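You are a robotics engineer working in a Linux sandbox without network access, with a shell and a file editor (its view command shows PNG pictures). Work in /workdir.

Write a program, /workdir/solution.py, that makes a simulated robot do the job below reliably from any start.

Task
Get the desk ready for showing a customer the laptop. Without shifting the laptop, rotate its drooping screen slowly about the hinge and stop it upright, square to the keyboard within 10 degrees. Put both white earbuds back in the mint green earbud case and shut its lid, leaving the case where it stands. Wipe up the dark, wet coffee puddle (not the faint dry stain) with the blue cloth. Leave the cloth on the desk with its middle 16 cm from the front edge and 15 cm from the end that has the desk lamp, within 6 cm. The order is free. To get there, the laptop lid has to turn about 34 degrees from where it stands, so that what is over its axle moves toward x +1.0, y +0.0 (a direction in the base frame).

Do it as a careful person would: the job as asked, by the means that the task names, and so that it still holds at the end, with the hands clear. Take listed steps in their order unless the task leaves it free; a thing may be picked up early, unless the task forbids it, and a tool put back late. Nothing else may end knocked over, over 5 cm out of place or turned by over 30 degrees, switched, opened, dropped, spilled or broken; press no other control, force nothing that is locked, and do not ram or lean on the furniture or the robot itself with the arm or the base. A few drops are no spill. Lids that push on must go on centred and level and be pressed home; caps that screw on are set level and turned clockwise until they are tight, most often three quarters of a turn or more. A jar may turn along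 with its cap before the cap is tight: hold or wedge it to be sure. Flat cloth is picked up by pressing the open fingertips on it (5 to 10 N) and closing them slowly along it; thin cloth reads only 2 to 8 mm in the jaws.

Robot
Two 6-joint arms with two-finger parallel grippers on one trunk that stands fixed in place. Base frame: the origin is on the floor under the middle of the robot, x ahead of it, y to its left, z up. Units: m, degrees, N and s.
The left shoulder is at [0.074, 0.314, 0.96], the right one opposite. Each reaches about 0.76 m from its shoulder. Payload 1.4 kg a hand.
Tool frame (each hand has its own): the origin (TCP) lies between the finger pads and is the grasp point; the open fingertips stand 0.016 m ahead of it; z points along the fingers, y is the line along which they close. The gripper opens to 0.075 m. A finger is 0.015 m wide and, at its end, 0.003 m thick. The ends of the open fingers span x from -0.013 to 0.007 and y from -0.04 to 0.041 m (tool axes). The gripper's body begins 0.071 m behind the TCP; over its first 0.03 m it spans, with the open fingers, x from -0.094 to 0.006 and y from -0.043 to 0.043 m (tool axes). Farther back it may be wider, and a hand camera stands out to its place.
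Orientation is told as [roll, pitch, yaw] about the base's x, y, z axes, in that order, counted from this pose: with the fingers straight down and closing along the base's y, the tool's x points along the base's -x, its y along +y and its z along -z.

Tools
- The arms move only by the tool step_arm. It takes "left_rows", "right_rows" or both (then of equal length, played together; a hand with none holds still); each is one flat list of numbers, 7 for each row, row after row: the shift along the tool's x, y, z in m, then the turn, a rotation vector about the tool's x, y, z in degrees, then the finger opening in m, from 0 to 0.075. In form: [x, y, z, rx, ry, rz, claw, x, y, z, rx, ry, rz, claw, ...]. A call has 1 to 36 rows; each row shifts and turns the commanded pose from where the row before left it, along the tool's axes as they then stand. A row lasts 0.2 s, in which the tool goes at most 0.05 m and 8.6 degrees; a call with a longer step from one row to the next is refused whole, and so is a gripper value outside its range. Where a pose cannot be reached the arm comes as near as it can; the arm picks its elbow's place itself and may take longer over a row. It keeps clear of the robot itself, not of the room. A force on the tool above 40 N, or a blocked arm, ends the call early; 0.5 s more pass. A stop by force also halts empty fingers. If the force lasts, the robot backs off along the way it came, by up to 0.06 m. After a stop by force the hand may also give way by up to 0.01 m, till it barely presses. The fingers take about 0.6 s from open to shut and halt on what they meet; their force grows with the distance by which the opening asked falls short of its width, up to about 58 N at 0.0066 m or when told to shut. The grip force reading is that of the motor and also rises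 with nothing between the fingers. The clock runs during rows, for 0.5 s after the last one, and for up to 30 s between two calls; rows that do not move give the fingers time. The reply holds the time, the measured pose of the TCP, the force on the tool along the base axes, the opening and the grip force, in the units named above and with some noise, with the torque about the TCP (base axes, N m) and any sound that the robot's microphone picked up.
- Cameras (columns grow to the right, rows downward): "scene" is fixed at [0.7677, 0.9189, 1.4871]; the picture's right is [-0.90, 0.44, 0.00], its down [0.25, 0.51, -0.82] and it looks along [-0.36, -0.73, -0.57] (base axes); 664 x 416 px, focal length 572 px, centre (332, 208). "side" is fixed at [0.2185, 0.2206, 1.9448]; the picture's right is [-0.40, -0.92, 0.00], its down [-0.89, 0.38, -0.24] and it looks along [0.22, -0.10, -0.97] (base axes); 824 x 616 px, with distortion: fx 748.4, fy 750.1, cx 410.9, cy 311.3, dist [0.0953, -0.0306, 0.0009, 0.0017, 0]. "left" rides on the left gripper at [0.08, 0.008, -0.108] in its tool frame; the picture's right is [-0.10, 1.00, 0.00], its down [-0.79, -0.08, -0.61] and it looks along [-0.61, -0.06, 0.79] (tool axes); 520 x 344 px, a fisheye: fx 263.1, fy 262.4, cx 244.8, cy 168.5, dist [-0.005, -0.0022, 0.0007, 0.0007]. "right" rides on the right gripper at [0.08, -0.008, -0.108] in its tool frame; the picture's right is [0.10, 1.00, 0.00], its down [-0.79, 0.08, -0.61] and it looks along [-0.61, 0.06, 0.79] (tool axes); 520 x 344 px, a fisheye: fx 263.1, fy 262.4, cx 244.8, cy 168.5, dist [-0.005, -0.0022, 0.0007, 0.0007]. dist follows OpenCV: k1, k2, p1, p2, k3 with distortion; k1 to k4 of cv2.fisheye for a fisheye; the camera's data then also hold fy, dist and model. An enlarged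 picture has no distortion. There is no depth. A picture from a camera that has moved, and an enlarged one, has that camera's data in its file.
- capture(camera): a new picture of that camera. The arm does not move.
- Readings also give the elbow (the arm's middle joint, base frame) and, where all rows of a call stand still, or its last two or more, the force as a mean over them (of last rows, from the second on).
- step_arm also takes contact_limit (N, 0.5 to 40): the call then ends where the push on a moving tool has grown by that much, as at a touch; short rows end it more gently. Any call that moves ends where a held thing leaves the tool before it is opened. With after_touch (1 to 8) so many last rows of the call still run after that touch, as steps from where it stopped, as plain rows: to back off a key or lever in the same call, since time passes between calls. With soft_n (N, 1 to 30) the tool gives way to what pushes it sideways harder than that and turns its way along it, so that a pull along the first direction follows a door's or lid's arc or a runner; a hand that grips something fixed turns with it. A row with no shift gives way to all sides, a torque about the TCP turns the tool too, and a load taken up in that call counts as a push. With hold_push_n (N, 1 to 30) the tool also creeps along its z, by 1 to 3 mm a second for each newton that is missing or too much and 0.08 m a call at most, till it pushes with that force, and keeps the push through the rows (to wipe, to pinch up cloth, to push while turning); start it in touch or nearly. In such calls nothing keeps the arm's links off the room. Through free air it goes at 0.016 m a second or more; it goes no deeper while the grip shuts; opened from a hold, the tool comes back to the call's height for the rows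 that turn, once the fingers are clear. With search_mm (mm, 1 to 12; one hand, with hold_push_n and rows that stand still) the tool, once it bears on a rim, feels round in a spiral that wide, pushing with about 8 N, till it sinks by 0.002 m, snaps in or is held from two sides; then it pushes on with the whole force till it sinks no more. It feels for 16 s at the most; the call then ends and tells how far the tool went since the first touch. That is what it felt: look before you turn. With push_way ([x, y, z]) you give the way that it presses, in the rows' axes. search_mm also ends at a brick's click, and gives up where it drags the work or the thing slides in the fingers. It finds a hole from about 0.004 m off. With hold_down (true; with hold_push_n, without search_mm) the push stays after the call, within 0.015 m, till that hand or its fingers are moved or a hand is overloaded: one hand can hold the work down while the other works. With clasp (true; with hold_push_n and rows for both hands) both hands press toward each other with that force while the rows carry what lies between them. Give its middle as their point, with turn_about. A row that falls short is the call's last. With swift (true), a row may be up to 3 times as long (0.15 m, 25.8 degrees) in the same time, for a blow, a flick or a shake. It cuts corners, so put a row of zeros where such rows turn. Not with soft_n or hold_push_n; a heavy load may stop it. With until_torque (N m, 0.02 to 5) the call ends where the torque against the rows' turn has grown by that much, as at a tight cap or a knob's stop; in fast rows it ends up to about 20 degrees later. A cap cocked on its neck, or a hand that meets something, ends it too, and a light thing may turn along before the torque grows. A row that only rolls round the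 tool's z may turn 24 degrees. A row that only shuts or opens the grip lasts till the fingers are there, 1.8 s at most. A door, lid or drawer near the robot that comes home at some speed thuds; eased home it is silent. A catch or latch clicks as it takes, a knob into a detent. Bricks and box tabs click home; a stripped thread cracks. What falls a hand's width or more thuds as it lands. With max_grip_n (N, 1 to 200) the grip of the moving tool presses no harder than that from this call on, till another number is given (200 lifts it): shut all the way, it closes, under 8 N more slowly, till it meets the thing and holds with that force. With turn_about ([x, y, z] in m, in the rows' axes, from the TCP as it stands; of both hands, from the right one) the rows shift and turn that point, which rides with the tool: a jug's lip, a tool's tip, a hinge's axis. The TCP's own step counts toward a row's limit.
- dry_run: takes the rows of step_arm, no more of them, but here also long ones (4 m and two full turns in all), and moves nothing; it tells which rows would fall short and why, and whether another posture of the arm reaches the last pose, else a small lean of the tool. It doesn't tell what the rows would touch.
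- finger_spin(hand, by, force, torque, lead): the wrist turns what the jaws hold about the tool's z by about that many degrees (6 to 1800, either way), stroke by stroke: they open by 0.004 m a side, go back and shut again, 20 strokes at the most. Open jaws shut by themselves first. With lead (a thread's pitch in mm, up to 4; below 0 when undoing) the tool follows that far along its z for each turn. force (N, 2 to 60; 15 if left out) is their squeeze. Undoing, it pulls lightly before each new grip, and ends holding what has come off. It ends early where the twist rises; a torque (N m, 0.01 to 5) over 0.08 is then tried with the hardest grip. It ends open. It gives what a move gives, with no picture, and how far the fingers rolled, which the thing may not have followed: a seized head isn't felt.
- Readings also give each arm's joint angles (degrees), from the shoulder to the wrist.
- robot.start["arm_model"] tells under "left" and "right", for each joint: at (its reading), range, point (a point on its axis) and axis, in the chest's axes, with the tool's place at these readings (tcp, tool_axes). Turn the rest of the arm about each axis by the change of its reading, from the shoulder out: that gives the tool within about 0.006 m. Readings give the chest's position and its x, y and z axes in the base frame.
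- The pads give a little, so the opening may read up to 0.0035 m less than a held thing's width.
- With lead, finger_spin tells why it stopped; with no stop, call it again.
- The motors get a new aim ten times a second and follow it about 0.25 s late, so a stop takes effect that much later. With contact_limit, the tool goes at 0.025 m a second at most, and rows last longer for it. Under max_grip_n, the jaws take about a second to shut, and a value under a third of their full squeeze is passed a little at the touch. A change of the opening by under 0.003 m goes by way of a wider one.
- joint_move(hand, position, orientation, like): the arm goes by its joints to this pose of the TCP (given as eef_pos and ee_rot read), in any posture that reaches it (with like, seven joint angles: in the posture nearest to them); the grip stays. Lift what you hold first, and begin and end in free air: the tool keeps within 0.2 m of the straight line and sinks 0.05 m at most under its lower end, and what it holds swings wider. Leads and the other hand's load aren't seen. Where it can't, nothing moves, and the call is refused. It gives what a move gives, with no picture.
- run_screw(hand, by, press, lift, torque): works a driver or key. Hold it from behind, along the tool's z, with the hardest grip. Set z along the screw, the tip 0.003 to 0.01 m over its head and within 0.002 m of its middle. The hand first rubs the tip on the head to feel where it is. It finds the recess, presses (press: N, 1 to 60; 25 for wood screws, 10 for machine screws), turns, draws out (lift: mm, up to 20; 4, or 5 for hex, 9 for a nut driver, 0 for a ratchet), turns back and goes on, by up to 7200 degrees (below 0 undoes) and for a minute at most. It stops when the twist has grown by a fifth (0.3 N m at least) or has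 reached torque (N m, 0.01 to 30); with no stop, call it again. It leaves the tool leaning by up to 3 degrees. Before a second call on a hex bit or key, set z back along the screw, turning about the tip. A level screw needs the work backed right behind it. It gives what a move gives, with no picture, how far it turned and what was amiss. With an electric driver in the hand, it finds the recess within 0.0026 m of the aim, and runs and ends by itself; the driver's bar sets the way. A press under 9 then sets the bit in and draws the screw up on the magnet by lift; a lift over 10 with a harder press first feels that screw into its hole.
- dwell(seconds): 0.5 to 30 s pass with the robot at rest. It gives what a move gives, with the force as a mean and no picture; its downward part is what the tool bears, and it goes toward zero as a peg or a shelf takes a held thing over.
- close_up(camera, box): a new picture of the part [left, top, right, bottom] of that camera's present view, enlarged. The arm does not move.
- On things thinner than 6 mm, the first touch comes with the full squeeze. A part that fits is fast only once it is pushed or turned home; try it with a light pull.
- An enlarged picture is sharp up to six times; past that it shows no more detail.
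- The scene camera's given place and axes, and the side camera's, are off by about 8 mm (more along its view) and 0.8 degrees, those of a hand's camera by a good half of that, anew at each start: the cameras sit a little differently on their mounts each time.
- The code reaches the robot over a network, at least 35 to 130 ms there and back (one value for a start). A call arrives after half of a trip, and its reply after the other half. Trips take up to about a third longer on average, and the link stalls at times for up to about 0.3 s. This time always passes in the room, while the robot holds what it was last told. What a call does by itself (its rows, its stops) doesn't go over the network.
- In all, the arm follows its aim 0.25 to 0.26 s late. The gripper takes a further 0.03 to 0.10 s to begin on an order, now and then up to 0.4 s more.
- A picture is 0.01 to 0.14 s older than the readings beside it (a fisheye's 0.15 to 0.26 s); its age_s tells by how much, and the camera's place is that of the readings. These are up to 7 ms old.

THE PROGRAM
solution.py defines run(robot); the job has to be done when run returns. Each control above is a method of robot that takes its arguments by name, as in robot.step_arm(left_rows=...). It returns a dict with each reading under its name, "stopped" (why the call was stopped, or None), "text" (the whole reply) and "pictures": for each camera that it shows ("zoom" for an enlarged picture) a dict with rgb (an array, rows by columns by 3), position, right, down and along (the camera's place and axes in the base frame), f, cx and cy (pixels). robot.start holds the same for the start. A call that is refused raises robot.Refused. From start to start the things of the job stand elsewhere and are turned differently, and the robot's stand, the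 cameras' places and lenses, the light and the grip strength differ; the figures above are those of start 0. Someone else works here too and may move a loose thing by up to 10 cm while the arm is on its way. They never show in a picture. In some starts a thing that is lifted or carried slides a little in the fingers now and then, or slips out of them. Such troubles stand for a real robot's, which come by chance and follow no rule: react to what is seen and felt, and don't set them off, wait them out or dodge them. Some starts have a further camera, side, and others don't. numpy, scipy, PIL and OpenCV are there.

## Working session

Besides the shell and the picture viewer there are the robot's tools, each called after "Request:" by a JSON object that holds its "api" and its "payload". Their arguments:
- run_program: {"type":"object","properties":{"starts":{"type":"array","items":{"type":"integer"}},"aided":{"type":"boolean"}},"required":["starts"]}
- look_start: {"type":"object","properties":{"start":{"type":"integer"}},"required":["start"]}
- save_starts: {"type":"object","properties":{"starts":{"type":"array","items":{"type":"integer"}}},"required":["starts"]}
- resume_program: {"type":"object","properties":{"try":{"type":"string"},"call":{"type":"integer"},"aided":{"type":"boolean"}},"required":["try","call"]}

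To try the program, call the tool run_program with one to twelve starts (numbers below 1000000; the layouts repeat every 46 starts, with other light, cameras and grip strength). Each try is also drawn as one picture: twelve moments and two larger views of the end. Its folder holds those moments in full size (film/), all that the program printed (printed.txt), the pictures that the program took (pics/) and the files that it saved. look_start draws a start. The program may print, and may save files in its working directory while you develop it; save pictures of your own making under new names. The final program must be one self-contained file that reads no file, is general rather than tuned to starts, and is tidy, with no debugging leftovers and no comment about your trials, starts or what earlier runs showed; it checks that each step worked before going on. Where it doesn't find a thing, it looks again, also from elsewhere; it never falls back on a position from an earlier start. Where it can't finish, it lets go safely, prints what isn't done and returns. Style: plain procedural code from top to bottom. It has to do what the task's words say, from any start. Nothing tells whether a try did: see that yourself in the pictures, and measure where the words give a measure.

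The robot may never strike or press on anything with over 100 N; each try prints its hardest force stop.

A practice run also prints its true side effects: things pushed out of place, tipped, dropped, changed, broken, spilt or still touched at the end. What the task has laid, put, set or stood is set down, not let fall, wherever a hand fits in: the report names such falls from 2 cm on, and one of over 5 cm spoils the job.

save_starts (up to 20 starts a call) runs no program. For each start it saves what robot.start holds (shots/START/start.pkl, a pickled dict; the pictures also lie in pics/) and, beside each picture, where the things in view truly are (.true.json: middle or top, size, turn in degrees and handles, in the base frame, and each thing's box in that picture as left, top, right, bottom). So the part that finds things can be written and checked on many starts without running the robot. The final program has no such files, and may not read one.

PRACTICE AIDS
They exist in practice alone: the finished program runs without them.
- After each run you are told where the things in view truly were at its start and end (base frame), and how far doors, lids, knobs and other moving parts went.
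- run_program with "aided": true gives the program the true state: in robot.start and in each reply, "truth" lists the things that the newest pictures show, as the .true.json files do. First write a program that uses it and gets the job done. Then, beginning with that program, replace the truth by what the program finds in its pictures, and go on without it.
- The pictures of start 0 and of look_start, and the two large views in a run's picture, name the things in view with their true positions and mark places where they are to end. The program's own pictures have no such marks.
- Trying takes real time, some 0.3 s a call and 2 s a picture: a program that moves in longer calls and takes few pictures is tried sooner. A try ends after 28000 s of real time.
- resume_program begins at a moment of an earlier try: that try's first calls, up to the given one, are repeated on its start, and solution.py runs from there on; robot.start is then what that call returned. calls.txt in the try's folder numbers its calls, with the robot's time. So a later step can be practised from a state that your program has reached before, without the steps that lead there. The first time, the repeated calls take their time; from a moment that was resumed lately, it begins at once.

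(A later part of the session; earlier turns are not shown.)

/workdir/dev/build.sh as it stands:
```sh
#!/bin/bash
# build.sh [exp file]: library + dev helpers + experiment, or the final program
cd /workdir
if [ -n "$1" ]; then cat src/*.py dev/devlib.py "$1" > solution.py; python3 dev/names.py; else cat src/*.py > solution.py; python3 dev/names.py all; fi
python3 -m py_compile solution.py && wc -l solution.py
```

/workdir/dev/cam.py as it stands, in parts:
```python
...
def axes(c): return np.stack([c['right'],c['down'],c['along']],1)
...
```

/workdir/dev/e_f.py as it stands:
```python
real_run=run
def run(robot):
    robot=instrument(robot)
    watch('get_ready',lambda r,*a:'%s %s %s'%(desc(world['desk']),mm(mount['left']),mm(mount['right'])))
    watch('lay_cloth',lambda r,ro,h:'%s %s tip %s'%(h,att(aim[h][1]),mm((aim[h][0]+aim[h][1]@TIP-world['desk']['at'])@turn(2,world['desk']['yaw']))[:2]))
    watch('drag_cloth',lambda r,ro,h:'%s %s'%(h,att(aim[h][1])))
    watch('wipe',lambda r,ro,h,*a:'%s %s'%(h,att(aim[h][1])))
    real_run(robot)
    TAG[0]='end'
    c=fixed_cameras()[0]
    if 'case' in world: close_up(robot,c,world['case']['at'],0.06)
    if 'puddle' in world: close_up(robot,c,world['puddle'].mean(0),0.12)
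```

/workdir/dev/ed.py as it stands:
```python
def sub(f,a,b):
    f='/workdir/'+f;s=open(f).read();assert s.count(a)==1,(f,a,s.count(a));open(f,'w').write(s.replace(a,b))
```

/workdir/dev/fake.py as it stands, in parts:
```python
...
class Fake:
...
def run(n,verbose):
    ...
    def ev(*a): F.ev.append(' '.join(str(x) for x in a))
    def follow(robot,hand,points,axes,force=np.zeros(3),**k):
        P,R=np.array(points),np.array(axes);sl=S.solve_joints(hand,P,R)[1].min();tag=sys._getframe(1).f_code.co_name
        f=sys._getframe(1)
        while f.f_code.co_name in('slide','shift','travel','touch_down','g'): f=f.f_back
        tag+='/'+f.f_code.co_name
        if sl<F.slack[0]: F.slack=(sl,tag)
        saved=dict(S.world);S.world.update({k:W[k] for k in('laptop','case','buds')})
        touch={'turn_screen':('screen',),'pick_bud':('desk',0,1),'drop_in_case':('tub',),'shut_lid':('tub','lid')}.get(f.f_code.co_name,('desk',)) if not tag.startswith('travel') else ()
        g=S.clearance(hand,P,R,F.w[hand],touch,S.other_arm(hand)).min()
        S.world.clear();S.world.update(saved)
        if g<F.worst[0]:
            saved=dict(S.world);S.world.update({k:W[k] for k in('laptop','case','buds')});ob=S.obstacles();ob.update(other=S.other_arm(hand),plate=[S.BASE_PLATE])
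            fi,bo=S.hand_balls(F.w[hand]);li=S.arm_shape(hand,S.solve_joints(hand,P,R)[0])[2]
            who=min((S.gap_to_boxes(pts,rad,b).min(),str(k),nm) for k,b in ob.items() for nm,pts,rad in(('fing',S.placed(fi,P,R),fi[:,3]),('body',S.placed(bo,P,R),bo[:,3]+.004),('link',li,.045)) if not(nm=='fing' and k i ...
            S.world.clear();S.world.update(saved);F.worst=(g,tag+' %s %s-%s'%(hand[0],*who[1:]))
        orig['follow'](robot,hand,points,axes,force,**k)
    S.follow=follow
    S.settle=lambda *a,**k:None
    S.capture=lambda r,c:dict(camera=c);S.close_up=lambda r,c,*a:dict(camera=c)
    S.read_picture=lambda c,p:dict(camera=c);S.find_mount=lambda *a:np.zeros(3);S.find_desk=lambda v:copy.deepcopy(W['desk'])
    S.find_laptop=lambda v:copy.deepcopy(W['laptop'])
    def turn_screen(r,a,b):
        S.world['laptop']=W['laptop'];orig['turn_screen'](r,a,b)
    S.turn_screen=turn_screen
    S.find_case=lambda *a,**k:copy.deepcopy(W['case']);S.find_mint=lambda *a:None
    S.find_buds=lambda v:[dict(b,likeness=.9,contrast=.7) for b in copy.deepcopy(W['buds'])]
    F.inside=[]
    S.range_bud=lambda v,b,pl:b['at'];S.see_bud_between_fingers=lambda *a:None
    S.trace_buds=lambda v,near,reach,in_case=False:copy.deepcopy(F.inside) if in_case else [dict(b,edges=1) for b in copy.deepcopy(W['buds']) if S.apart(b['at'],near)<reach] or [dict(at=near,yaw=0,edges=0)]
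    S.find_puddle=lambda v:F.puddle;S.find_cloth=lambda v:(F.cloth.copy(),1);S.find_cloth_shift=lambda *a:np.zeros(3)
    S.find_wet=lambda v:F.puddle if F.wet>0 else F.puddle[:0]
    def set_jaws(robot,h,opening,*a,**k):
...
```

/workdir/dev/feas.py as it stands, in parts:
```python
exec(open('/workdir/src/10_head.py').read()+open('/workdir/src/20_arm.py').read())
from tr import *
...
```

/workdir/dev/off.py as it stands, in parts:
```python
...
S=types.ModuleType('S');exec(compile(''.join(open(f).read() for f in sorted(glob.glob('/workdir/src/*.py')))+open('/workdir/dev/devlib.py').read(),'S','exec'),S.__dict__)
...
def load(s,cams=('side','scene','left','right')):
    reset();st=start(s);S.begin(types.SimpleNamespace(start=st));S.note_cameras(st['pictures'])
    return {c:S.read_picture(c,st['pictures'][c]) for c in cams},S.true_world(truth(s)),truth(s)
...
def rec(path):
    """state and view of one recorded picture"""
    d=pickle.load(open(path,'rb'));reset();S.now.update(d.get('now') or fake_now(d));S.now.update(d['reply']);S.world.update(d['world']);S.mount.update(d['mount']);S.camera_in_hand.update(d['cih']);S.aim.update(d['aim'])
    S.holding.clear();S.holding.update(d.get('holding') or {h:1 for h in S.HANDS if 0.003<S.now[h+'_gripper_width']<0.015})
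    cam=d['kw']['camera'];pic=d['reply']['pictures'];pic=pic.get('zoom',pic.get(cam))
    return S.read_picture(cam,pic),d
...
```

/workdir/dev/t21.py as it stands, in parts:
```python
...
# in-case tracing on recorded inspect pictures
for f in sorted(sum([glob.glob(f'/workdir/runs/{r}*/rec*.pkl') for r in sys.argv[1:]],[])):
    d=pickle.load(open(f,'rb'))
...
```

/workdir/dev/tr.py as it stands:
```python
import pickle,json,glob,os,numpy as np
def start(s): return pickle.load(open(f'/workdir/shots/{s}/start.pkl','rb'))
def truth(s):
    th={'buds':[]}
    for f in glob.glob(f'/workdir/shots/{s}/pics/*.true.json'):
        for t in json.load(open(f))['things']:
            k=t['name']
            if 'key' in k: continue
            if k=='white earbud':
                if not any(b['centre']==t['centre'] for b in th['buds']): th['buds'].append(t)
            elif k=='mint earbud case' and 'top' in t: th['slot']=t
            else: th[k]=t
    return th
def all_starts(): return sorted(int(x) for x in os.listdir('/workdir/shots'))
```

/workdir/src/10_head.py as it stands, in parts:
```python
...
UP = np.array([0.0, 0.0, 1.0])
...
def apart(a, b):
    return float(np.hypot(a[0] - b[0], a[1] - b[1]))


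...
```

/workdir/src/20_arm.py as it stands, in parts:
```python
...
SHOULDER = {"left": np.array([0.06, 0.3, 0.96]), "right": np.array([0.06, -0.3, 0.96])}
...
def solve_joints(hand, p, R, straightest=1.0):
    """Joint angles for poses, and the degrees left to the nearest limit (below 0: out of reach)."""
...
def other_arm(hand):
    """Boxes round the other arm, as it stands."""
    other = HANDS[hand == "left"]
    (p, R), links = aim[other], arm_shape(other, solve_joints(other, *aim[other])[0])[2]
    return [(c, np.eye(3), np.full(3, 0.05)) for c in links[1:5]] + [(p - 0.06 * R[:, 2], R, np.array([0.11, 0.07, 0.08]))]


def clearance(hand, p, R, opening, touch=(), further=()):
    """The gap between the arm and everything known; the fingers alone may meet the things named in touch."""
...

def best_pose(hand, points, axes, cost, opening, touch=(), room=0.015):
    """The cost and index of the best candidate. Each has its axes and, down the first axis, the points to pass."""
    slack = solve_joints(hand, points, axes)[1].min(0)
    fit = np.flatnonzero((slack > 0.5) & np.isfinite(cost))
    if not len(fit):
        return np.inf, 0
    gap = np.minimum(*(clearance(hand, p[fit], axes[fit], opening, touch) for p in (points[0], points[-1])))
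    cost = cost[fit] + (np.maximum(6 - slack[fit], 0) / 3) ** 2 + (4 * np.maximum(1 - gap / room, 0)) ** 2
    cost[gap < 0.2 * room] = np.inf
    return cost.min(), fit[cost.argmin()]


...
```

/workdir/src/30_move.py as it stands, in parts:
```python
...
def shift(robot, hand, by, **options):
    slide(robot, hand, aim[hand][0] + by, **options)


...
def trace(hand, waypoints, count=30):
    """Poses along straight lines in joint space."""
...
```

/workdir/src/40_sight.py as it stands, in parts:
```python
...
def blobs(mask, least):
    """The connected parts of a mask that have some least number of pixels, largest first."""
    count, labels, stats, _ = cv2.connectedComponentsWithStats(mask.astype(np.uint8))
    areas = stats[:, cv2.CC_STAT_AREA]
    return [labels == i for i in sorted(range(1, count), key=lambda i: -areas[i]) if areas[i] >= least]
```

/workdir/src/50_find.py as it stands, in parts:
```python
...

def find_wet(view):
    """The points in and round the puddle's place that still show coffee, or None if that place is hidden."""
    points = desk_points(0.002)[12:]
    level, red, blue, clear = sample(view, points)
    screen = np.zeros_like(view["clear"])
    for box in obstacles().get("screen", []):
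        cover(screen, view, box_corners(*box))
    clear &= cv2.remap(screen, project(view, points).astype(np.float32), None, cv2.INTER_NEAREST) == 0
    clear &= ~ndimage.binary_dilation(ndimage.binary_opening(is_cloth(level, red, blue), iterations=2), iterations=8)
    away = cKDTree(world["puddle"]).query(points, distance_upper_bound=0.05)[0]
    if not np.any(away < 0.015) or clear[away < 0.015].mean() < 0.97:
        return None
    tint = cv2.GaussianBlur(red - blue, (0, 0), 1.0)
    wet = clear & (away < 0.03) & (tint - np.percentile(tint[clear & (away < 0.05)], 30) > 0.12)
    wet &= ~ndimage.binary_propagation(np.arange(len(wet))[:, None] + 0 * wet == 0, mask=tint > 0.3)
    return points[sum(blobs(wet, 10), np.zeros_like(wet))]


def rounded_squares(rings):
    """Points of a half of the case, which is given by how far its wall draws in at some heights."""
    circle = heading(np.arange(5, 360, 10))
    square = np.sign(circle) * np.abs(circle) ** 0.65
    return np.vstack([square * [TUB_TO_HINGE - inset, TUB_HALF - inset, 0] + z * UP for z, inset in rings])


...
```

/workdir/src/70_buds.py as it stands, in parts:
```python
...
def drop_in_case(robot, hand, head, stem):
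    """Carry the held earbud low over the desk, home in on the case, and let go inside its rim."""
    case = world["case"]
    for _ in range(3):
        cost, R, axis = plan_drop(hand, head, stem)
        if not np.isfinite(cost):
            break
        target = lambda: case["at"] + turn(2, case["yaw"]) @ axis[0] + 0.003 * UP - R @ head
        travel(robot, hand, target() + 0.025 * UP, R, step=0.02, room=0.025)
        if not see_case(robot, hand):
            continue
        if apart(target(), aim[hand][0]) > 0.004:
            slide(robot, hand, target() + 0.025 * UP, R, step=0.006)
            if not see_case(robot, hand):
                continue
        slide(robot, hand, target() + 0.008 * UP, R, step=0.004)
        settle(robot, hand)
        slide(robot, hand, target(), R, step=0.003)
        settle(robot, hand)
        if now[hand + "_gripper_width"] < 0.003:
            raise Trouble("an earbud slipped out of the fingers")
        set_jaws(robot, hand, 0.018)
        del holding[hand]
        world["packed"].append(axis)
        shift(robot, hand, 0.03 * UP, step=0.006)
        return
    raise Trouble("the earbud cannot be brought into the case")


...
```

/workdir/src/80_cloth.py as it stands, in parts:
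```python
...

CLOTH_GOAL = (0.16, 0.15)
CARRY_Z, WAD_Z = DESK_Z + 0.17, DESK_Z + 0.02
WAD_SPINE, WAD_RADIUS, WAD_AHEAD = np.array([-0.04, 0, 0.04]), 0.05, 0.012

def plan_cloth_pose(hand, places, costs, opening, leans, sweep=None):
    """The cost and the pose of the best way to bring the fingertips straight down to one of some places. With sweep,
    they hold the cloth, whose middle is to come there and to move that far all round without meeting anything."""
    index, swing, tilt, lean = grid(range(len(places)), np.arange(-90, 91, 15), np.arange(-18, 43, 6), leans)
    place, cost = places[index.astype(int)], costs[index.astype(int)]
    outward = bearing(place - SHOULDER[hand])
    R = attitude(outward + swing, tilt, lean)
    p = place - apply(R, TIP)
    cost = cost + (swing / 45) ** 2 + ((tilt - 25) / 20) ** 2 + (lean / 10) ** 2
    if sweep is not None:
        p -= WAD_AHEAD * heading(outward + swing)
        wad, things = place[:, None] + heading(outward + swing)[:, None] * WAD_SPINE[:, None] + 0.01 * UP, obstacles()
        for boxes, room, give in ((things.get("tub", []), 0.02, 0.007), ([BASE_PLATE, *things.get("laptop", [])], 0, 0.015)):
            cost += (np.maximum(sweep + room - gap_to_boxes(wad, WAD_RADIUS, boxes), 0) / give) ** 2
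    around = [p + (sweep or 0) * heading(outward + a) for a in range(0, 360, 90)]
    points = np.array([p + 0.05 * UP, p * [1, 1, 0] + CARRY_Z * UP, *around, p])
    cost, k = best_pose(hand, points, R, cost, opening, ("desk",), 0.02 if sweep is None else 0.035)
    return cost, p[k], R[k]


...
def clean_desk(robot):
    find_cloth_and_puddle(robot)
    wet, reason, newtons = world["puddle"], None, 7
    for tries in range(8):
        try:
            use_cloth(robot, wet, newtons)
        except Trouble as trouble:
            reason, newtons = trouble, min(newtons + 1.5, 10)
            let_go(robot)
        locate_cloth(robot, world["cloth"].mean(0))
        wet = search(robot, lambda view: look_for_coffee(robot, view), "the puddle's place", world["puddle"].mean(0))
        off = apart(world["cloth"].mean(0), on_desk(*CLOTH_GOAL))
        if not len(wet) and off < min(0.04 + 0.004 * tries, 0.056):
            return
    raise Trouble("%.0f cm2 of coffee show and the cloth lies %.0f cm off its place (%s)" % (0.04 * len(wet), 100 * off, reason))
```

```bash
cd /workdir/dev && cat > t24.py <<'EOF'
from off import *
import re
src=open('/workdir/src/50_find.py').read();f=src[src.index('def find_wet'):src.index('def rounded_squares')]
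fs={}
for t,n in((0.12,10),(0.09,6),(0.07,5),(0.05,5)):
    d=dict(S.__dict__);exec(f.replace('> 0.12)','> %s)'%t).replace('blobs(wet, 10)','blobs(wet, %d)'%n),d);fs[t]=d['find_wet']
for r in sys.argv[1:]:
  for p in sorted(glob.glob(f'/workdir/runs/{r}*/rec*.pkl')):
    d=pickle.load(open(p,'rb'))
    if 'puddle' not in d['world'] or d['kw']['camera'] in S.HANDS: continue
    v,d=rec(p)
    a=[fs[t](v) for t in fs]
    if a[0] is None or len(a[0])>500: continue
    print(p[14:],v['camera'],'box' in d['kw'],[len(x) for x in a])
EOF
python3 t24.py 024 020 | awk 'NR<70'
```

```text
024_start48/rec038.pkl side False [18, 29, 36, 45]
024_start48/rec039.pkl side True [25, 32, 38, 45]
024_start48/rec040.pkl side False [0, 0, 0, 0]
024_start48/rec041.pkl side True [0, 0, 0, 0]
024_start48/rec042.pkl side False [0, 0, 0, 0]
024_start48/rec043.pkl side False [0, 0, 0, 0]
024_start48/rec044.pkl side True [0, 0, 0, 0]
024_start48/rec046.pkl side True [0, 0, 0, 0]
024_start53/rec033.pkl side False [100, 131, 154, 193]
024_start53/rec034.pkl side True [106, 137, 163, 187]
024_start53/rec035.pkl side False [0, 0, 0, 0]
024_start53/rec036.pkl side True [0, 0, 0, 0]
024_start53/rec037.pkl side False [0, 0, 0, 0]
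024_start53/rec038.pkl side False [0, 0, 0, 0]
024_start53/rec039.pkl side True [0, 0, 0, 0]
024_start53/rec041.pkl side False [0, 0, 0, 0]
024_start53/rec042.pkl side False [0, 0, 0, 0]
024_start53/rec043.pkl side True [0, 0, 0, 0]
024_start53/rec045.pkl side False [0, 0, 0, 0]
024_start53/rec046.pkl side False [0, 0, 0, 0]
024_start53/rec047.pkl side True [0, 0, 0, 0]
024_start53/rec049.pkl side False [0, 0, 0, 0]
024_start53/rec050.pkl side False [0, 0, 0, 0]
024_start53/rec051.pkl side True [0, 0, 0, 0]
024_start53/rec053.pkl side False [0, 0, 0, 0]
024_start53/rec054.pkl side False [0, 0, 0, 0]
024_start53/rec055.pkl side True [0, 0, 0, 0]
024_start53/rec057.pkl side False [0, 0, 0, 0]
024_start53/rec058.pkl side False [0, 0, 0, 0]
024_start53/rec059.pkl side True [0, 0, 0, 0]
024_start53/rec061.pkl side False [0, 0, 0, 0]
024_start53/rec062.pkl side False [0, 0, 0, 0]
024_start53/rec063.pkl side True [0, 0, 0, 0]
024_start53/rec065.pkl side False [0, 0, 0, 0]
024_start53/rec066.pkl scene False [0, 0, 0, 0]
024_start53/rec076.pkl side True [0, 0, 0, 0]
024_start63/rec031.pkl side False [0, 0, 9, 13]
024_start63/rec032.pkl side True [0, 12, 15, 20]
024_start63/rec033.pkl side False [0, 6, 10, 18]
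024_start63/rec034.pkl side False [0, 0, 10, 15]
024_start63/rec035.pkl side True [0, 12, 15, 21]
024_start63/rec037.pkl side True [0, 12, 15, 20]
024_start75/rec031.pkl side False [0, 0, 7, 11]
024_start75/rec032.pkl side True [0, 7, 9, 13]
024_start75/rec033.pkl side False [0, 0, 7, 10]
024_start75/rec034.pkl side False [0, 0, 7, 11]
024_start75/rec035.pkl side True [0, 7, 9, 12]
024_start75/rec037.pkl side True [0, 6, 9, 13]
020_start0/rec018.pkl side False [0, 0, 7, 11]
020_start0/rec019.pkl side True [0, 9, 9, 13]
020_start0/rec021.pkl side False [0, 0, 7, 13]
020_start0/rec022.pkl side False [0, 0, 6, 13]
020_start0/rec023.pkl side True [0, 9, 9, 12]
020_start0/rec028.pkl side False [0, 0, 7, 13]
020_start0/rec029.pkl side False [0, 0, 7, 13]
020_start0/rec030.pkl side True [0, 9, 9, 12]
020_start9/rec018.pkl side False [20, 30, 62, 215]
020_start9/rec019.pkl side True [25, 51, 70, 221]
020_start9/rec021.pkl side False [0, 0, 0, 0]
020_start9/rec022.pkl side True [0, 0, 0, 0]
020_start9/rec024.pkl side False [0, 0, 0, 0]
020_start9/rec025.pkl scene False [0, 0, 0, 0]
```

```bash
cd /workdir && cat > /tmp/e.py <<'EOF'
import sys; sys.path.insert(0,'dev')
from ed import sub
sub('src/20_arm.py','''def best_pose(hand, points, axes, cost, opening, touch=(), room=0.015):
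    """The cost and index of the best candidate. Each has its axes and, down the first axis, the points to pass."""
    slack = solve_joints(hand, points, axes)[1].min(0)
    fit = np.flatnonzero((slack > 0.5) & np.isfinite(cost))
    if not len(fit):
        return np.inf, 0
    gap = np.minimum(*(clearance(hand, p[fit], axes[fit], opening, touch) for p in (points[0], points[-1])))
    cost = cost[fit] + (np.maximum(6 - slack[fit], 0) / 3) ** 2 + (4 * np.maximum(1 - gap / room, 0)) ** 2
    cost[gap < 0.2 * room] = np.inf
    return cost.min(), fit[cost.argmin()]
''','''def best_pose(hand, points, axes, cost, opening, touch=(), room=0.015, checked=(0, -1)):
    """The cost and index of the best candidate. Each has its axes and, down the first axis, the points to reach;
    at the checked ones it also needs room."""
    slack = solve_joints(hand, points, axes)[1].min(0)
    cost = np.where(slack > 0.5, cost + (np.maximum(6 - slack, 0) / 3) ** 2, np.inf)
    best = (np.inf, 0)
    for some in np.array_split(np.argsort(cost), len(cost) // 400 + 1):
        if cost[some[0]] >= best[0]:
            break
        gap = np.min([clearance(hand, points[i, some], axes[some], opening, touch) for i in checked], 0)
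        total = np.where(gap > 0.2 * room, cost[some] + (4 * np.maximum(1 - gap / room, 0)) ** 2, np.inf)
        best = min(best, (total.min(), some[total.argmin()]))
    return best
''')
sub('src/80_cloth.py','''    points = np.array([p + 0.05 * UP, p * [1, 1, 0] + CARRY_Z * UP, *around, p])
    cost, k = best_pose(hand, points, R, cost, opening, ("desk",), 0.02 if sweep is None else 0.035)
''','''    points = np.array([p + 0.05 * UP, p * [1, 1, 0] + CARRY_Z * UP, *around])
    cost, k = best_pose(hand, points, R, cost, opening, ("desk",), 0.02 if sweep is None else 0.035, range(6 if sweep else 3))
''')
sub('src/50_find.py','30) > 0.12)','30) > 0.08)')
sub('src/50_find.py','blobs(wet, 10)','blobs(wet, 6)')
sub('src/80_cloth.py','''        off = apart(''','''        wet = wet if len(wet) > DROPLET else wet[:0]
        off = apart(''')
sub('src/80_cloth.py','''CLOTH_GOAL = (0.16, 0.15)
''','''CLOTH_GOAL = (0.16, 0.15)
DROPLET = 20  # points of 4 mm2
''')
sub('dev/fake.py',"plate=[S.BASE_PLATE])","plate=[S.BASE_PLATE],shoulder=[(S.SHOULDER[hand]-0.01*S.UP,np.eye(3),np.full(3,.045))])")
sub('dev/fake.py',"""    S.follow=follow
""","""    S.follow=follow
    def plan_way(hand,p,R,opening,room,rise):
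        w=orig['plan_way'](hand,p,R,opening,room,rise);_,P,A,way=S.trace(hand,w,14);gap=S.clearance(hand,P,A,opening,further=S.other_arm(hand))
        lack=np.minimum(room,np.minimum(gap[0]+.15*way,gap[-1]+.15*(way[-1]-way))-.002)-gap
        if lack.max()>0.002: ev('LACK %.0f gaps %.0f %.0f %.0f'%(1e3*lack.max(),1e3*gap[0],1e3*gap.min(),1e3*gap[-1]),sys._getframe(2).f_code.co_name)
        return w
    S.plan_way=plan_way
""")
EOF
python3 /tmp/e.py && dev/build.sh dev/e_f.py && cd dev && timeout 500 python3 fake.py -v 7 15 42 | cut -c1-200
```

```text
undefined: []
1810 solution.py
7 t 277 cpu 6 gap 2 travel/look_at_laptop l shoulder-body slack 2.1 travel/park 
   pick r az -68 tilt 12 lean -0 
   drop r swing -60 az 21 tilt 12 lean 6 
   pick r az 78 tilt 12 lean 0 
   drop r swing 150 az -129 tilt 12 lean -6 
   lid r az -9 tilt 0 lean -15 
   pinch r az -26 tilt 24 lean 0 off 0 
   wipe r az -18 tilt 6 lean 0 cost 2.1 
   lay r az -81 tilt -6 lean -0 off 31
15 t 269 cpu 5 gap 2 travel/look_at_laptop l shoulder-body slack 2.9 travel/park 
   pick r az 26 tilt -12 lean 0 
   drop r swing -135 az 86 tilt -6 lean -0 
   pick r az 69 tilt 12 lean -0 
   drop r swing -135 az 86 tilt 6 lean 0 
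   lid r az -49 tilt 0 lean 15 
   pinch r az -33 tilt 24 lean 0 off 0 
   wipe r az -51 tilt 12 lean 0 cost 3.3 
   lay r az -66 tilt -12 lean -0 off 21
42 t 291 cpu 7 gap -1 travel/overlook r lid-fing slack 2.9 travel/park 
   pick r az 84 tilt -18 lean 11 
   drop r swing -135 az -96 tilt 0 lean -6 
   pick r az 31 tilt 12 lean -0 
   drop r swing -90 az -51 tilt 6 lean 6 
   lid r az -51 tilt -0 lean -15 
   pinch r az -33 tilt 24 lean 0 off 0 
   wipe r az -51 tilt 12 lean 0 cost 3.3 
   lay r az -66 tilt -12 lean -0 off 21
```

```bash
cd /workdir && cat > /tmp/e.py <<'EOF'
import sys; sys.path.insert(0,'dev')
from ed import sub
sub('src/70_buds.py','shift(robot, hand, 0.03 * UP, step=0.006)','shift(robot, hand, 0.06 * UP, step=0.008)')
EOF
python3 /tmp/e.py && dev/build.sh dev/e_f.py
```

```text
undefined: []
1810 solution.py
```

Request:
{"api": "run_program", "payload": {"starts": [99,61,88,73]}}

```text
start 99: the program ran to its end; ended at 651 s after 300 calls; force stops 1, the hardest at 41 N; side effects: cloth is still touched; picture: runs/026_start99/film.png
truly, at the start (base frame, m): laptop lid middle [0.604, -0.039, 0.844], turned to 55.9 degrees (shut 0.0, open 115.0); white earbud middle [0.345, -0.245, 0.755], turned -158.0 degrees; mint earbud case top [0.257, -0.424, 0.752], turned -9.0 degrees; white earbud middle [0.435, -0.269, 0.755], turned -12.0 degrees; mint earbud case lid middle [0.263, -0.379, 0.785], turned to 110.5 degrees (shut 0.0, open 125.0); folded blue wiping cloth middle [0.428, -0.477, 0.753], its own corners [[0.411, -0.37, 0.751], [0.407, -0.375, 0.753], [0.411, -0.377, 0.754], [0.416, -0.377, 0.756]], 27% lying open; desk front corner top [0.212, -0.354, 0.75], turned -135.0 degrees; marker pen middle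 [0.541, -0.272, 0.759], turned -129.0 degrees; mint earbud case middle [0.256, -0.427, 0.757], turned -9.0 degrees; laptop delete key middle [0.547, -0.142, 0.765], slid to -0.0 (shut 0.0, open 0.001); laptop backslash key middle [0.527, -0.116, 0.765], slid to -0.0 (shut 0.0, open 0.001); laptop backspace key middle [0.543, -0.124, 0.765], slid to -0.0 (shut 0.0, open 0.001); earbud case ring middle [0.246, -0.466, 0.752], turned to -0.0 degrees (shut 0.0, open 100.0); laptop function twelve key middle [0.559, -0.13, 0.765], slid to -0.0 (shut 0.0, open 0.001); laptop enter key middle [0.519, -0.099, 0.765], slid to -0.0 (shut 0.0, open 0.001); laptop right arrow key middle [0.485, -0.078, 0.765], slid to -0.0 (shut 0.0, open 0.001)
truly, at the end (base frame, m): laptop lid middle [0.645, -0.079, 0.859], turned to 93.0 degrees (shut 0.0, open 115.0); white earbud middle [0.264, -0.434, 0.758], turned -55.0 degrees; mint earbud case top [0.259, -0.428, 0.752], turned -10.0 degrees; mint earbud case lid middle [0.259, -0.429, 0.773], turned to -0.0 degrees (shut 0.0, open 125.0); folded blue wiping cloth middle [0.131, -0.448, 0.771], its own corners [[0.149, -0.508, 0.751], [0.131, -0.512, 0.759], [0.135, -0.498, 0.758], [0.12, -0.474, 0.769]], 11% lying open; desk front corner top [0.212, -0.354, 0.75], turned -135.0 degrees; kitchen scale tare button middle [0.201, -0.624, 0.769], slid to -0.0 (shut 0.0, open 0.002); earbud case ring middle [0.247, -0.47, 0.752], turned to -0.0 degrees (shut 0.0, open 100.0); mint earbud case middle [0.258, -0.432, 0.757], turned -10.0 degrees; kitchen scale middle [0.297, -0.658, 0.759], turned -142.0 degrees
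truly, parts that move: laptop lid turns from 0 (shut) to 115 (open) degrees: 55.9 at the start, 55.9 to 95.2 on the way, 93 at the end; mint earbud case lid turns from 0 (shut) to 125 (open) degrees: 110.5 at the start, 0 to 111 on the way, -0 at the end; laptop delete key slides from 0 (shut) to 1 (open) mm: -0 at the start, -0 to -0 on the way, -0 at the end; laptop backslash key slides from 0 (shut) to 1 (open) mm: -0 at the start, -0 to -0 on the way, -0 at the end; laptop backspace key slides from 0 (shut) to 1 (open) mm: -0 at the start, -0 to -0 on the way, -0 at the end; earbud case ring turns from 0 (shut) to 100 (open) degrees: -0 at the start, -0 to 0.8 on the way, -0 at the end; laptop function twelve key slides from 0 (shut) to 1 (open) mm: -0 at the start, -0 to -0 on the way, -0 at the end; laptop enter key slides from 0 (shut) to 1 (open) mm: -0 at the start, -0 to -0 on the way, -0 at the end

start 61: the program ran to its end; ended at 357 s after 175 calls; force stops 0; side effects: none; picture: runs/026_start61/film.png
truly, at the start (base frame, m): laptop lid middle [0.569, -0.074, 0.844], turned to 55.9 degrees (shut 0.0, open 115.0); white earbud middle [0.229, -0.286, 0.755], turned 116.0 degrees; mint earbud case top [0.284, -0.417, 0.752], turned 131.0 degrees; white earbud middle [0.423, -0.32, 0.755], turned -21.0 degrees; mint earbud case lid middle [0.25, -0.446, 0.785], turned to 110.5 degrees (shut 0.0, open 125.0); folded blue wiping cloth middle [0.392, -0.513, 0.753], its own corners [[0.376, -0.406, 0.751], [0.371, -0.411, 0.753], [0.375, -0.413, 0.754], [0.38, -0.413, 0.756]], 27% lying open; desk front corner top [0.177, -0.389, 0.75], turned -135.0 degrees; marker pen middle [0.506, -0.308, 0.759], turned -129.0 degrees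; earbud case ring middle [0.32, -0.392, 0.752], turned to -0.0 degrees (shut 0.0, open 100.0); laptop delete key middle [0.512, -0.177, 0.765], slid to -0.0 (shut 0.0, open 0.001); mint earbud case middle [0.287, -0.415, 0.757], turned 131.0 degrees; laptop backslash key middle [0.492, -0.151, 0.765], slid to -0.0 (shut 0.0, open 0.001); laptop backspace key middle [0.507, -0.16, 0.765], slid to -0.0 (shut 0.0, open 0.001); laptop function twelve key middle [0.524, -0.165, 0.765], slid to -0.0 (shut 0.0, open 0.001); laptop enter key middle [0.483, -0.135, 0.765], slid to -0.0 (shut 0.0, open 0.001); laptop right arrow key middle [0.45, -0.113, 0.765], slid to -0.0 (shut 0.0, open 0.001)
truly, at the end (base frame, m): laptop lid middle [0.603, -0.108, 0.859], turned to 87.4 degrees (shut 0.0, open 115.0); white earbud middle [0.273, -0.415, 0.758], turned 11.0 degrees; mint earbud case top [0.287, -0.413, 0.752], turned 131.0 degrees; mint earbud case lid middle [0.288, -0.412, 0.773], turned to -0.0 degrees (shut 0.0, open 125.0); folded blue wiping cloth middle [0.087, -0.522, 0.763], its own corners [[0.076, -0.449, 0.751], [0.098, -0.45, 0.751], [0.11, -0.45, 0.756], [0.117, -0.457, 0.758]], 14% lying open; desk front corner top [0.177, -0.389, 0.75], turned -135.0 degrees; kitchen scale tare button middle [0.165, -0.659, 0.769], slid to -0.0 (shut 0.0, open 0.002)
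truly, parts that move: laptop lid turns from 0 (shut) to 115 (open) degrees: 55.9 at the start, 55.9 to 87.4 on the way, 87.4 at the end; mint earbud case lid turns from 0 (shut) to 125 (open) degrees: 110.5 at the start, -0 to 111.2 on the way, -0 at the end; earbud case ring turns from 0 (shut) to 100 (open) degrees: -0 at the start, -0 to 0.6 on the way, -0 at the end; laptop delete key slides from 0 (shut) to 1 (open) mm: -0 at the start, -0 to -0 on the way, -0 at the end; laptop backslash key slides from 0 (shut) to 1 (open) mm: -0 at the start, -0 to -0 on the way, -0 at the end; laptop backspace key slides from 0 (shut) to 1 (open) mm: -0 at the start, -0 to -0 on the way, -0 at the end; laptop function twelve key slides from 0 (shut) to 1 (open) mm: -0 at the start, -0 to -0 on the way, -0 at the end; laptop enter key slides from 0 (shut) to 1 (open) mm: -0 at the start, -0 to -0 on the way, -0 at the end

start 88: the program ran to its end; ended at 330 s after 156 calls; force stops 0; side effects: none; picture: runs/026_start88/film.png
truly, at the start (base frame, m): laptop lid middle [0.569, -0.074, 0.844], turned to 55.9 degrees (shut 0.0, open 115.0); white earbud middle [0.204, -0.255, 0.755], turned -141.0 degrees; mint earbud case top [0.252, -0.321, 0.752], turned -51.0 degrees; white earbud middle [0.364, -0.253, 0.755], turned -59.0 degrees; mint earbud case lid middle [0.287, -0.293, 0.785], turned to 110.5 degrees (shut 0.0, open 125.0); folded blue wiping cloth middle [0.392, -0.513, 0.753], its own corners [[0.376, -0.406, 0.751], [0.371, -0.411, 0.753], [0.375, -0.413, 0.754], [0.38, -0.413, 0.756]], 27% lying open; desk front corner top [0.177, -0.389, 0.75], turned -135.0 degrees; marker pen middle [0.506, -0.308, 0.759], turned -129.0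 degrees; mint earbud case middle [0.249, -0.323, 0.757], turned -51.0 degrees; laptop delete key middle [0.512, -0.177, 0.765], slid to -0.0 (shut 0.0, open 0.001); laptop backslash key middle [0.492, -0.151, 0.765], slid to -0.0 (shut 0.0, open 0.001); laptop backspace key middle [0.507, -0.16, 0.765], slid to -0.0 (shut 0.0, open 0.001); laptop function twelve key middle [0.524, -0.165, 0.765], slid to -0.0 (shut 0.0, open 0.001); laptop enter key middle [0.483, -0.135, 0.765], slid to -0.0 (shut 0.0, open 0.001); earbud case ring middle [0.215, -0.345, 0.752], turned to -0.0 degrees (shut 0.0, open 100.0); laptop right arrow key middle [0.45, -0.113, 0.765], slid to -0.0 (shut 0.0, open 0.001)
truly, at the end (base frame, m): laptop lid middle [0.607, -0.112, 0.859], turned to 91.1 degrees (shut 0.0, open 115.0); white earbud middle [0.234, -0.329, 0.758], turned -162.0 degrees; mint earbud case top [0.247, -0.324, 0.752], turned -52.0 degrees; white earbud middle [0.256, -0.32, 0.758], turned -160.0 degrees; mint earbud case lid middle [0.246, -0.325, 0.773], turned to -0.0 degrees (shut 0.0, open 125.0); folded blue wiping cloth middle [0.131, -0.494, 0.763], its own corners [[0.112, -0.417, 0.751], [0.121, -0.42, 0.751], [0.136, -0.415, 0.752], [0.154, -0.417, 0.753]], 16% lying open; desk front corner top [0.177, -0.389, 0.75], turned -135.0 degrees; kitchen scale tare button middle [0.165, -0.659, 0.769], slid to -0.0 (shut 0.0, open 0.002); earbud case ring middle [0.21, -0.348, 0.752], turned to -0.0 degrees (shut 0.0, open 100.0); kitchen scale middle [0.262, -0.693, 0.759], turned -142.0 degrees; mint earbud case middle [0.244, -0.326, 0.757], turned -52.0 degrees
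truly, parts that move: laptop lid turns from 0 (shut) to 115 (open) degrees: 55.9 at the start, 55.9 to 91.1 on the way, 91.1 at the end; mint earbud case lid turns from 0 (shut) to 125 (open) degrees: 110.5 at the start, -0 to 110.7 on the way, -0 at the end; laptop delete key slides from 0 (shut) to 1 (open) mm: -0 at the start, -0 to -0 on the way, -0 at the end; laptop backslash key slides from 0 (shut) to 1 (open) mm: -0 at the start, -0 to -0 on the way, -0 at the end; laptop backspace key slides from 0 (shut) to 1 (open) mm: -0 at the start, -0 to -0 on the way, -0 at the end; laptop function twelve key slides from 0 (shut) to 1 (open) mm: -0 at the start, -0 to -0 on the way, -0 at the end; laptop enter key slides from 0 (shut) to 1 (open) mm: -0 at the start, -0 to -0 on the way, -0 at the end; earbud case ring turns from 0 (shut) to 100 (open) degrees: -0 at the start, -0 to 3.6 on the way, -0 at the end

start 73: the program ran to its end; ended at 387 s after 171 calls; force stops 0; side effects: none; picture: runs/026_start73/film.png
truly, at the start (base frame, m): laptop lid middle [0.555, 0.45, 0.844], turned to 55.9 degrees (shut 0.0, open 115.0); white earbud middle [0.438, 0.034, 0.755], turned 134.0 degrees; mint earbud case top [0.536, 0.012, 0.752], turned 168.0 degrees; white earbud middle [0.596, 0.162, 0.755], turned 151.0 degrees; mint earbud case lid middle [0.527, -0.032, 0.785], turned to 110.5 degrees (shut 0.0, open 125.0); folded blue wiping cloth middle [0.74, 0.015, 0.753], its own corners [[0.653, 0.079, 0.751], [0.653, 0.072, 0.753], [0.657, 0.074, 0.754], [0.661, 0.077, 0.756]], 27% lying open; desk front corner top [0.5, -0.05, 0.75], turned -90.0 degrees; laptop control key middle [0.502, 0.562, 0.765], slid to -0.0 (shut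 0.0, open 0.001); laptop fn key middle [0.502, 0.545, 0.765], slid to -0.0 (shut 0.0, open 0.001); laptop sys key middle [0.502, 0.528, 0.765], slid to -0.0 (shut 0.0, open 0.001); laptop alt key middle [0.502, 0.512, 0.765], slid to -0.0 (shut 0.0, open 0.001); laptop shift key middle [0.519, 0.554, 0.765], slid to -0.0 (shut 0.0, open 0.001); laptop z key middle [0.519, 0.528, 0.765], slid to -0.0 (shut 0.0, open 0.001); laptop x key middle [0.519, 0.512, 0.765], slid to -0.0 (shut 0.0, open 0.001); laptop space key middle [0.502, 0.462, 0.765], slid to -0.0 (shut 0.0, open 0.001); laptop c key middle [0.519, 0.496, 0.765], slid to -0.0 (shut 0.0, open 0.001)
truly, at the end (base frame, m): laptop lid middle [0.61, 0.45, 0.859], turned to 91.9 degrees (shut 0.0, open 115.0); white earbud middle [0.537, 0.018, 0.758], turned -144.0 degrees; mint earbud case top [0.535, 0.014, 0.752], turned 168.0 degrees; white earbud middle [0.527, 0.011, 0.758], turned 30.0 degrees; mint earbud case lid middle [0.535, 0.015, 0.773], turned to -0.0 degrees (shut 0.0, open 125.0); folded blue wiping cloth middle [0.525, -0.165, 0.765], its own corners [[0.469, -0.172, 0.751], [0.467, -0.148, 0.758], [0.469, -0.145, 0.751], [0.476, -0.143, 0.751]], 13% lying open; desk front corner top [0.5, -0.05, 0.75], turned -90.0 degrees; laptop control key middle [0.502, 0.562, 0.765], slid to -0.0 (shut 0.0, open 0.001); laptop fn key middle [0.502, 0.545, 0.765], slid to -0.0 (shut 0.0, open 0.001); laptop sys key middle [0.502, 0.528, 0.765], slid to -0.0 (shut 0.0, open 0.001); laptop alt key middle [0.502, 0.512, 0.765], slid to -0.0 (shut 0.0, open 0.001); laptop space key middle [0.502, 0.462, 0.765], slid to -0.0 (shut 0.0, open 0.001); laptop shift key middle [0.519, 0.554, 0.765], slid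 to -0.0 (shut 0.0, open 0.001); laptop z key middle [0.519, 0.528, 0.765], slid to -0.0 (shut 0.0, open 0.001); laptop x key middle [0.52, 0.512, 0.765], slid to -0.0 (shut 0.0, open 0.001)
truly, parts that move: laptop lid turns from 0 (shut) to 115 (open) degrees: 55.9 at the start, 55.9 to 91.9 on the way, 91.9 at the end; mint earbud case lid turns from 0 (shut) to 125 (open) degrees: 110.5 at the start, -0 to 110.7 on the way, -0 at the end; laptop control key slides from 0 (shut) to 1 (open) mm: -0 at the start, -0 to -0 on the way, -0 at the end; laptop fn key slides from 0 (shut) to 1 (open) mm: -0 at the start, -0 to -0 on the way, -0 at the end; laptop sys key slides from 0 (shut) to 1 (open) mm: -0 at the start, -0 to -0 on the way, -0 at the end; laptop alt key slides from 0 (shut) to 1 (open) mm: -0 at the start, -0 to -0 on the way, -0 at the end; laptop shift key slides from 0 (shut) to 1 (open) mm: -0 at the start, -0 to -0 on the way, -0 at the end; laptop z key slides from 0 (shut) to 1 (open) mm: -0 at the start, -0 to -0 on the way, -0 at the end
```

```bash
cd /workdir; grep -v "settle\|see_\|touch_down pick" runs/026_start99/log.txt | cut -c1-170 | head -75; for s in 61 88; do echo == $s; tail -7 runs/026_start$s/log.txt | cut -c1-150; done
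```

```text
4 #4 get_ready at=-80.8 -440.2 750.0 ya=-45.5 [-6.8  1.6  4.4] [-4.1 -2.9  8.9]
15 #5 look_at_laptop at=638.4 -79.6 767.0 ya=-46.1 an=55.9
66 #6 look_at_laptop at=641.0 -77.3 767.0 ya=-46.2 an=95.4
108 #7 look_at_laptop at=640.0 -79.9 767.0 ya=-46 an=84.1
152 #8 look_at_laptop at=641.1 -79.7 767.0 ya=-45.8 an=93.2
156 #9 find_puddle side [101.2 507.5] area 52
156 #10 find_cloth side [384.6 324.3] area 235 share 1.00
163 #12 look_into_case []
168 #13 loose_buds ['at=428.3 -271.2 755.6 ya=258 co=0.8 li=0.941', 'at=338.6 -262.2 755.6 ya=114 co=0.813 li=0.92']
204 #17 pick_bud right az -98 tilt 12 lean -0 head [ 1.6  0.  10.9] stem [-0.98 -0.    0.21] w 0.011
231 #19 drop_in_case right az 67 tilt 18 lean 0 body [[-6.9, 9.1], [11.5, 4.2]]
237 #20 look_into_case [([-3.7, 10.0], -25, 1.02)]
242 #21 loose_buds ['at=338.6 -262.2 755.6 ya=114 co=0.81 li=0.92']
268 #25 pick_bud right az -66 tilt 12 lean -0 head [-0.4  0.  11.2] stem [ 0.98  0.   -0.2 ] w 0.011
287 #27 drop_in_case right az 36 tilt 24 lean -0 body [[-0.0, -12.7], [-13.4, 0.7]]
292 #28 look_into_case [([-0.6, -11.8], 135, 1.02), ([-3.4, 10.0], -25, 1.02)]
314 #29 heard: click
325 #31 find_puddle side [101.1 507.7] area 52
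325 #32 find_cloth side [384.5 324.2] area 238 share 1.00
332 #33 come_over_cloth right [ 18. -12.   0.]
337 #33 touch_down pinch_cloth r want [ 432.6 -496.   772.8] err [-7.8  2.9  1.3] F [-0.3, 0.3, 11.7]
349 #33 pinch_cloth right w 0.0049
361 #33 touch_down wipe r want [ 342.  -171.1  784.8] err [-11.7  -4.8  -7.4] F [-2.0, -0.8, 10.5]
384 #33 wipe right az 56 tilt 24 lean 0
392 #35 look_for_coffee side 0 area 0.0
399 #35 touch_down lay_cloth r want [ 136.7 -467.6  785.9] err [ 0.4 -3.  -0.7] F [-0.8, -0.4, 2.3]
404 #35 lay_cloth right az -81 tilt -6 lean -0 tip [170.3 137. ]
407 #36 find_cloth side [195.9 135.8] area 52 share 0.73
407 #37 find_cloth scene [181.5 168.5] area 54 share 0.76
410 #38 find_cloth right [214.4 112. ] area 41 share 0.90
413 #40 look_for_coffee side 0 area 0.0
418 #41 come_over_cloth right [-6.  6.  0.]
423 #41 touch_down pinch_cloth r want [ 145.1 -506.2  773.8] err [-5.1  9.5 -2.5] F [-0.9, 0.7, 3.8]
433 #41 pinch_cloth right w 0.0076
443 #41 touch_down lay_cloth r want [ 136.7 -467.6  785.9] err [ 0.6 -7.1  0.1] F [-1.1, -0.7, 1.4]
448 #41 lay_cloth right az -81 tilt -6 lean -0 tip [170.3 137. ]
451 #42 find_cloth side [169.4 113.5] area 42 share 0.67
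451 #43 find_cloth False
454 #44 find_cloth right [184.9  88.7] area 50 share 0.88
457 #46 look_for_coffee side 0 area 0.0
461 #47 come_over_cloth right [-12.  30.   0.]
468 #47 touch_down pinch_cloth r want [ 101.1 -483.5  773.5] err [-0.8 -3.3 -4.8] F [-1.0, 2.1, 4.5]
479 #47 pinch_cloth right w 0.0091
487 #47 TROUBLE in lay_cloth send : the right arm stopped early (stopped in row 6 (right hand): the force on the tool passed its limit at 41 N (the readings are from afte
500 #48 find_cloth side [158.2  97.5] area 43 share 0.66
500 #49 find_cloth False
503 #50 find_cloth right [161.9  80.4] area 60 share 0.67
505 #51 find_cloth False
508 #52 find_cloth False
511 #53 find_cloth False
516 #55 look_for_coffee side 0 area 0.0
520 #56 come_over_cloth right [ 0. 18.  0.]
527 #56 touch_down pinch_cloth r want [  90.7 -485.   773.5] err [  7.3 -12.4 -10. ] F [2.0, 1.3, 16.9]
529 #56 TROUBLE in pinch_cloth send : what the right hand held slipped out
545 #56 pinch_cloth right w 0.0038
556 #56 touch_down lay_cloth r want [ 136.7 -467.6  785.9] err [  1.8  -7.8 -20.3] F [-1.2, -0.1, 5.5]
561 #56 lay_cloth right az -81 tilt -6 lean -0 tip [170.3 137. ]
564 #57 find_cloth side [179.2 118.6] area 86 share 0.71
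564 #58 find_cloth scene [165.5 170.5] area 71 share 0.73
568 #59 find_cloth right [198.9  80.1] area 80 share 1.00
571 #61 look_for_coffee side 0 area 0.0
576 #62 come_over_cloth right [ 0. 30.  0.]
581 #62 touch_down pinch_cloth r want [ 116.3 -496.1  774. ] err [ 3.1 -2.3 -2.3] F [-1.4, -0.1, 13.8]
592 #62 TROUBLE in pinch_cloth send : what the right hand held slipped out
604 #62 pinch_cloth right w 0.0076
617 #62 touch_down lay_cloth r want [ 136.7 -467.6  785.9] err [-0.3  0.3 -9.7] F [1.0, -1.8, 3.5]
622 #62 lay_cloth right az -81 tilt -6 lean -0 tip [170.3 137. ]
625 #63 find_cloth side [188.7 120.7] area 39 share 0.72
625 #64 find_cloth False
628 #65 find_cloth right [197.8  96.5] area 44 share 1.00
631 #67 look_for_coffee side 0 area 0.0
636 #68 TROUBLE in  pinch_cloth : the cloth is no longer where it was
640 #69 find_cloth side [188.6 120.3] area 39 share 0.72
640 #70 find_cloth False
643 #71 find_cloth right [179.   94.4] area 60 share 0.71
== 61
329 #37 wipe right az -51 tilt 6 lean 0
335 #39 look_for_coffee side 0 area 0.0
343 #39 touch_down lay_cloth r want [  87.  -493.3  785.5] err [-2.6  1.5 -1.8] F [-0.6, 1.0, 4.0]
353 #39 lay_cloth right az -66 tilt -12 lean -0 tip [148.8 134.4]
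356 #40 find_cloth side [162.6 116.6] area 113 share 0.87
356 #41 find_cloth scene [157.8 106.8] area 109 share 1.00
356 #43 look_for_coffee side 0 area 0.0
== 88
302 #33 look_for_coffee side 0 area 0.0
310 #33 touch_down lay_cloth r want [ 127.  -500.9  785.5] err [-1.6  0.2 -0.7] F [-1.9, 2.9, 1.9]
320 #33 lay_cloth right az -56 tilt -12 lean 0 tip [168.2 152.4]
323 #34 find_cloth side [196.7 142.9] area 61 share 0.65
323 #35 find_cloth scene [175. 165.] area 119 share 0.86
326 #36 find_cloth right [173.8 140.8] area 105 share 0.82
329 #38 look_for_coffee side 0 area 0.0
```

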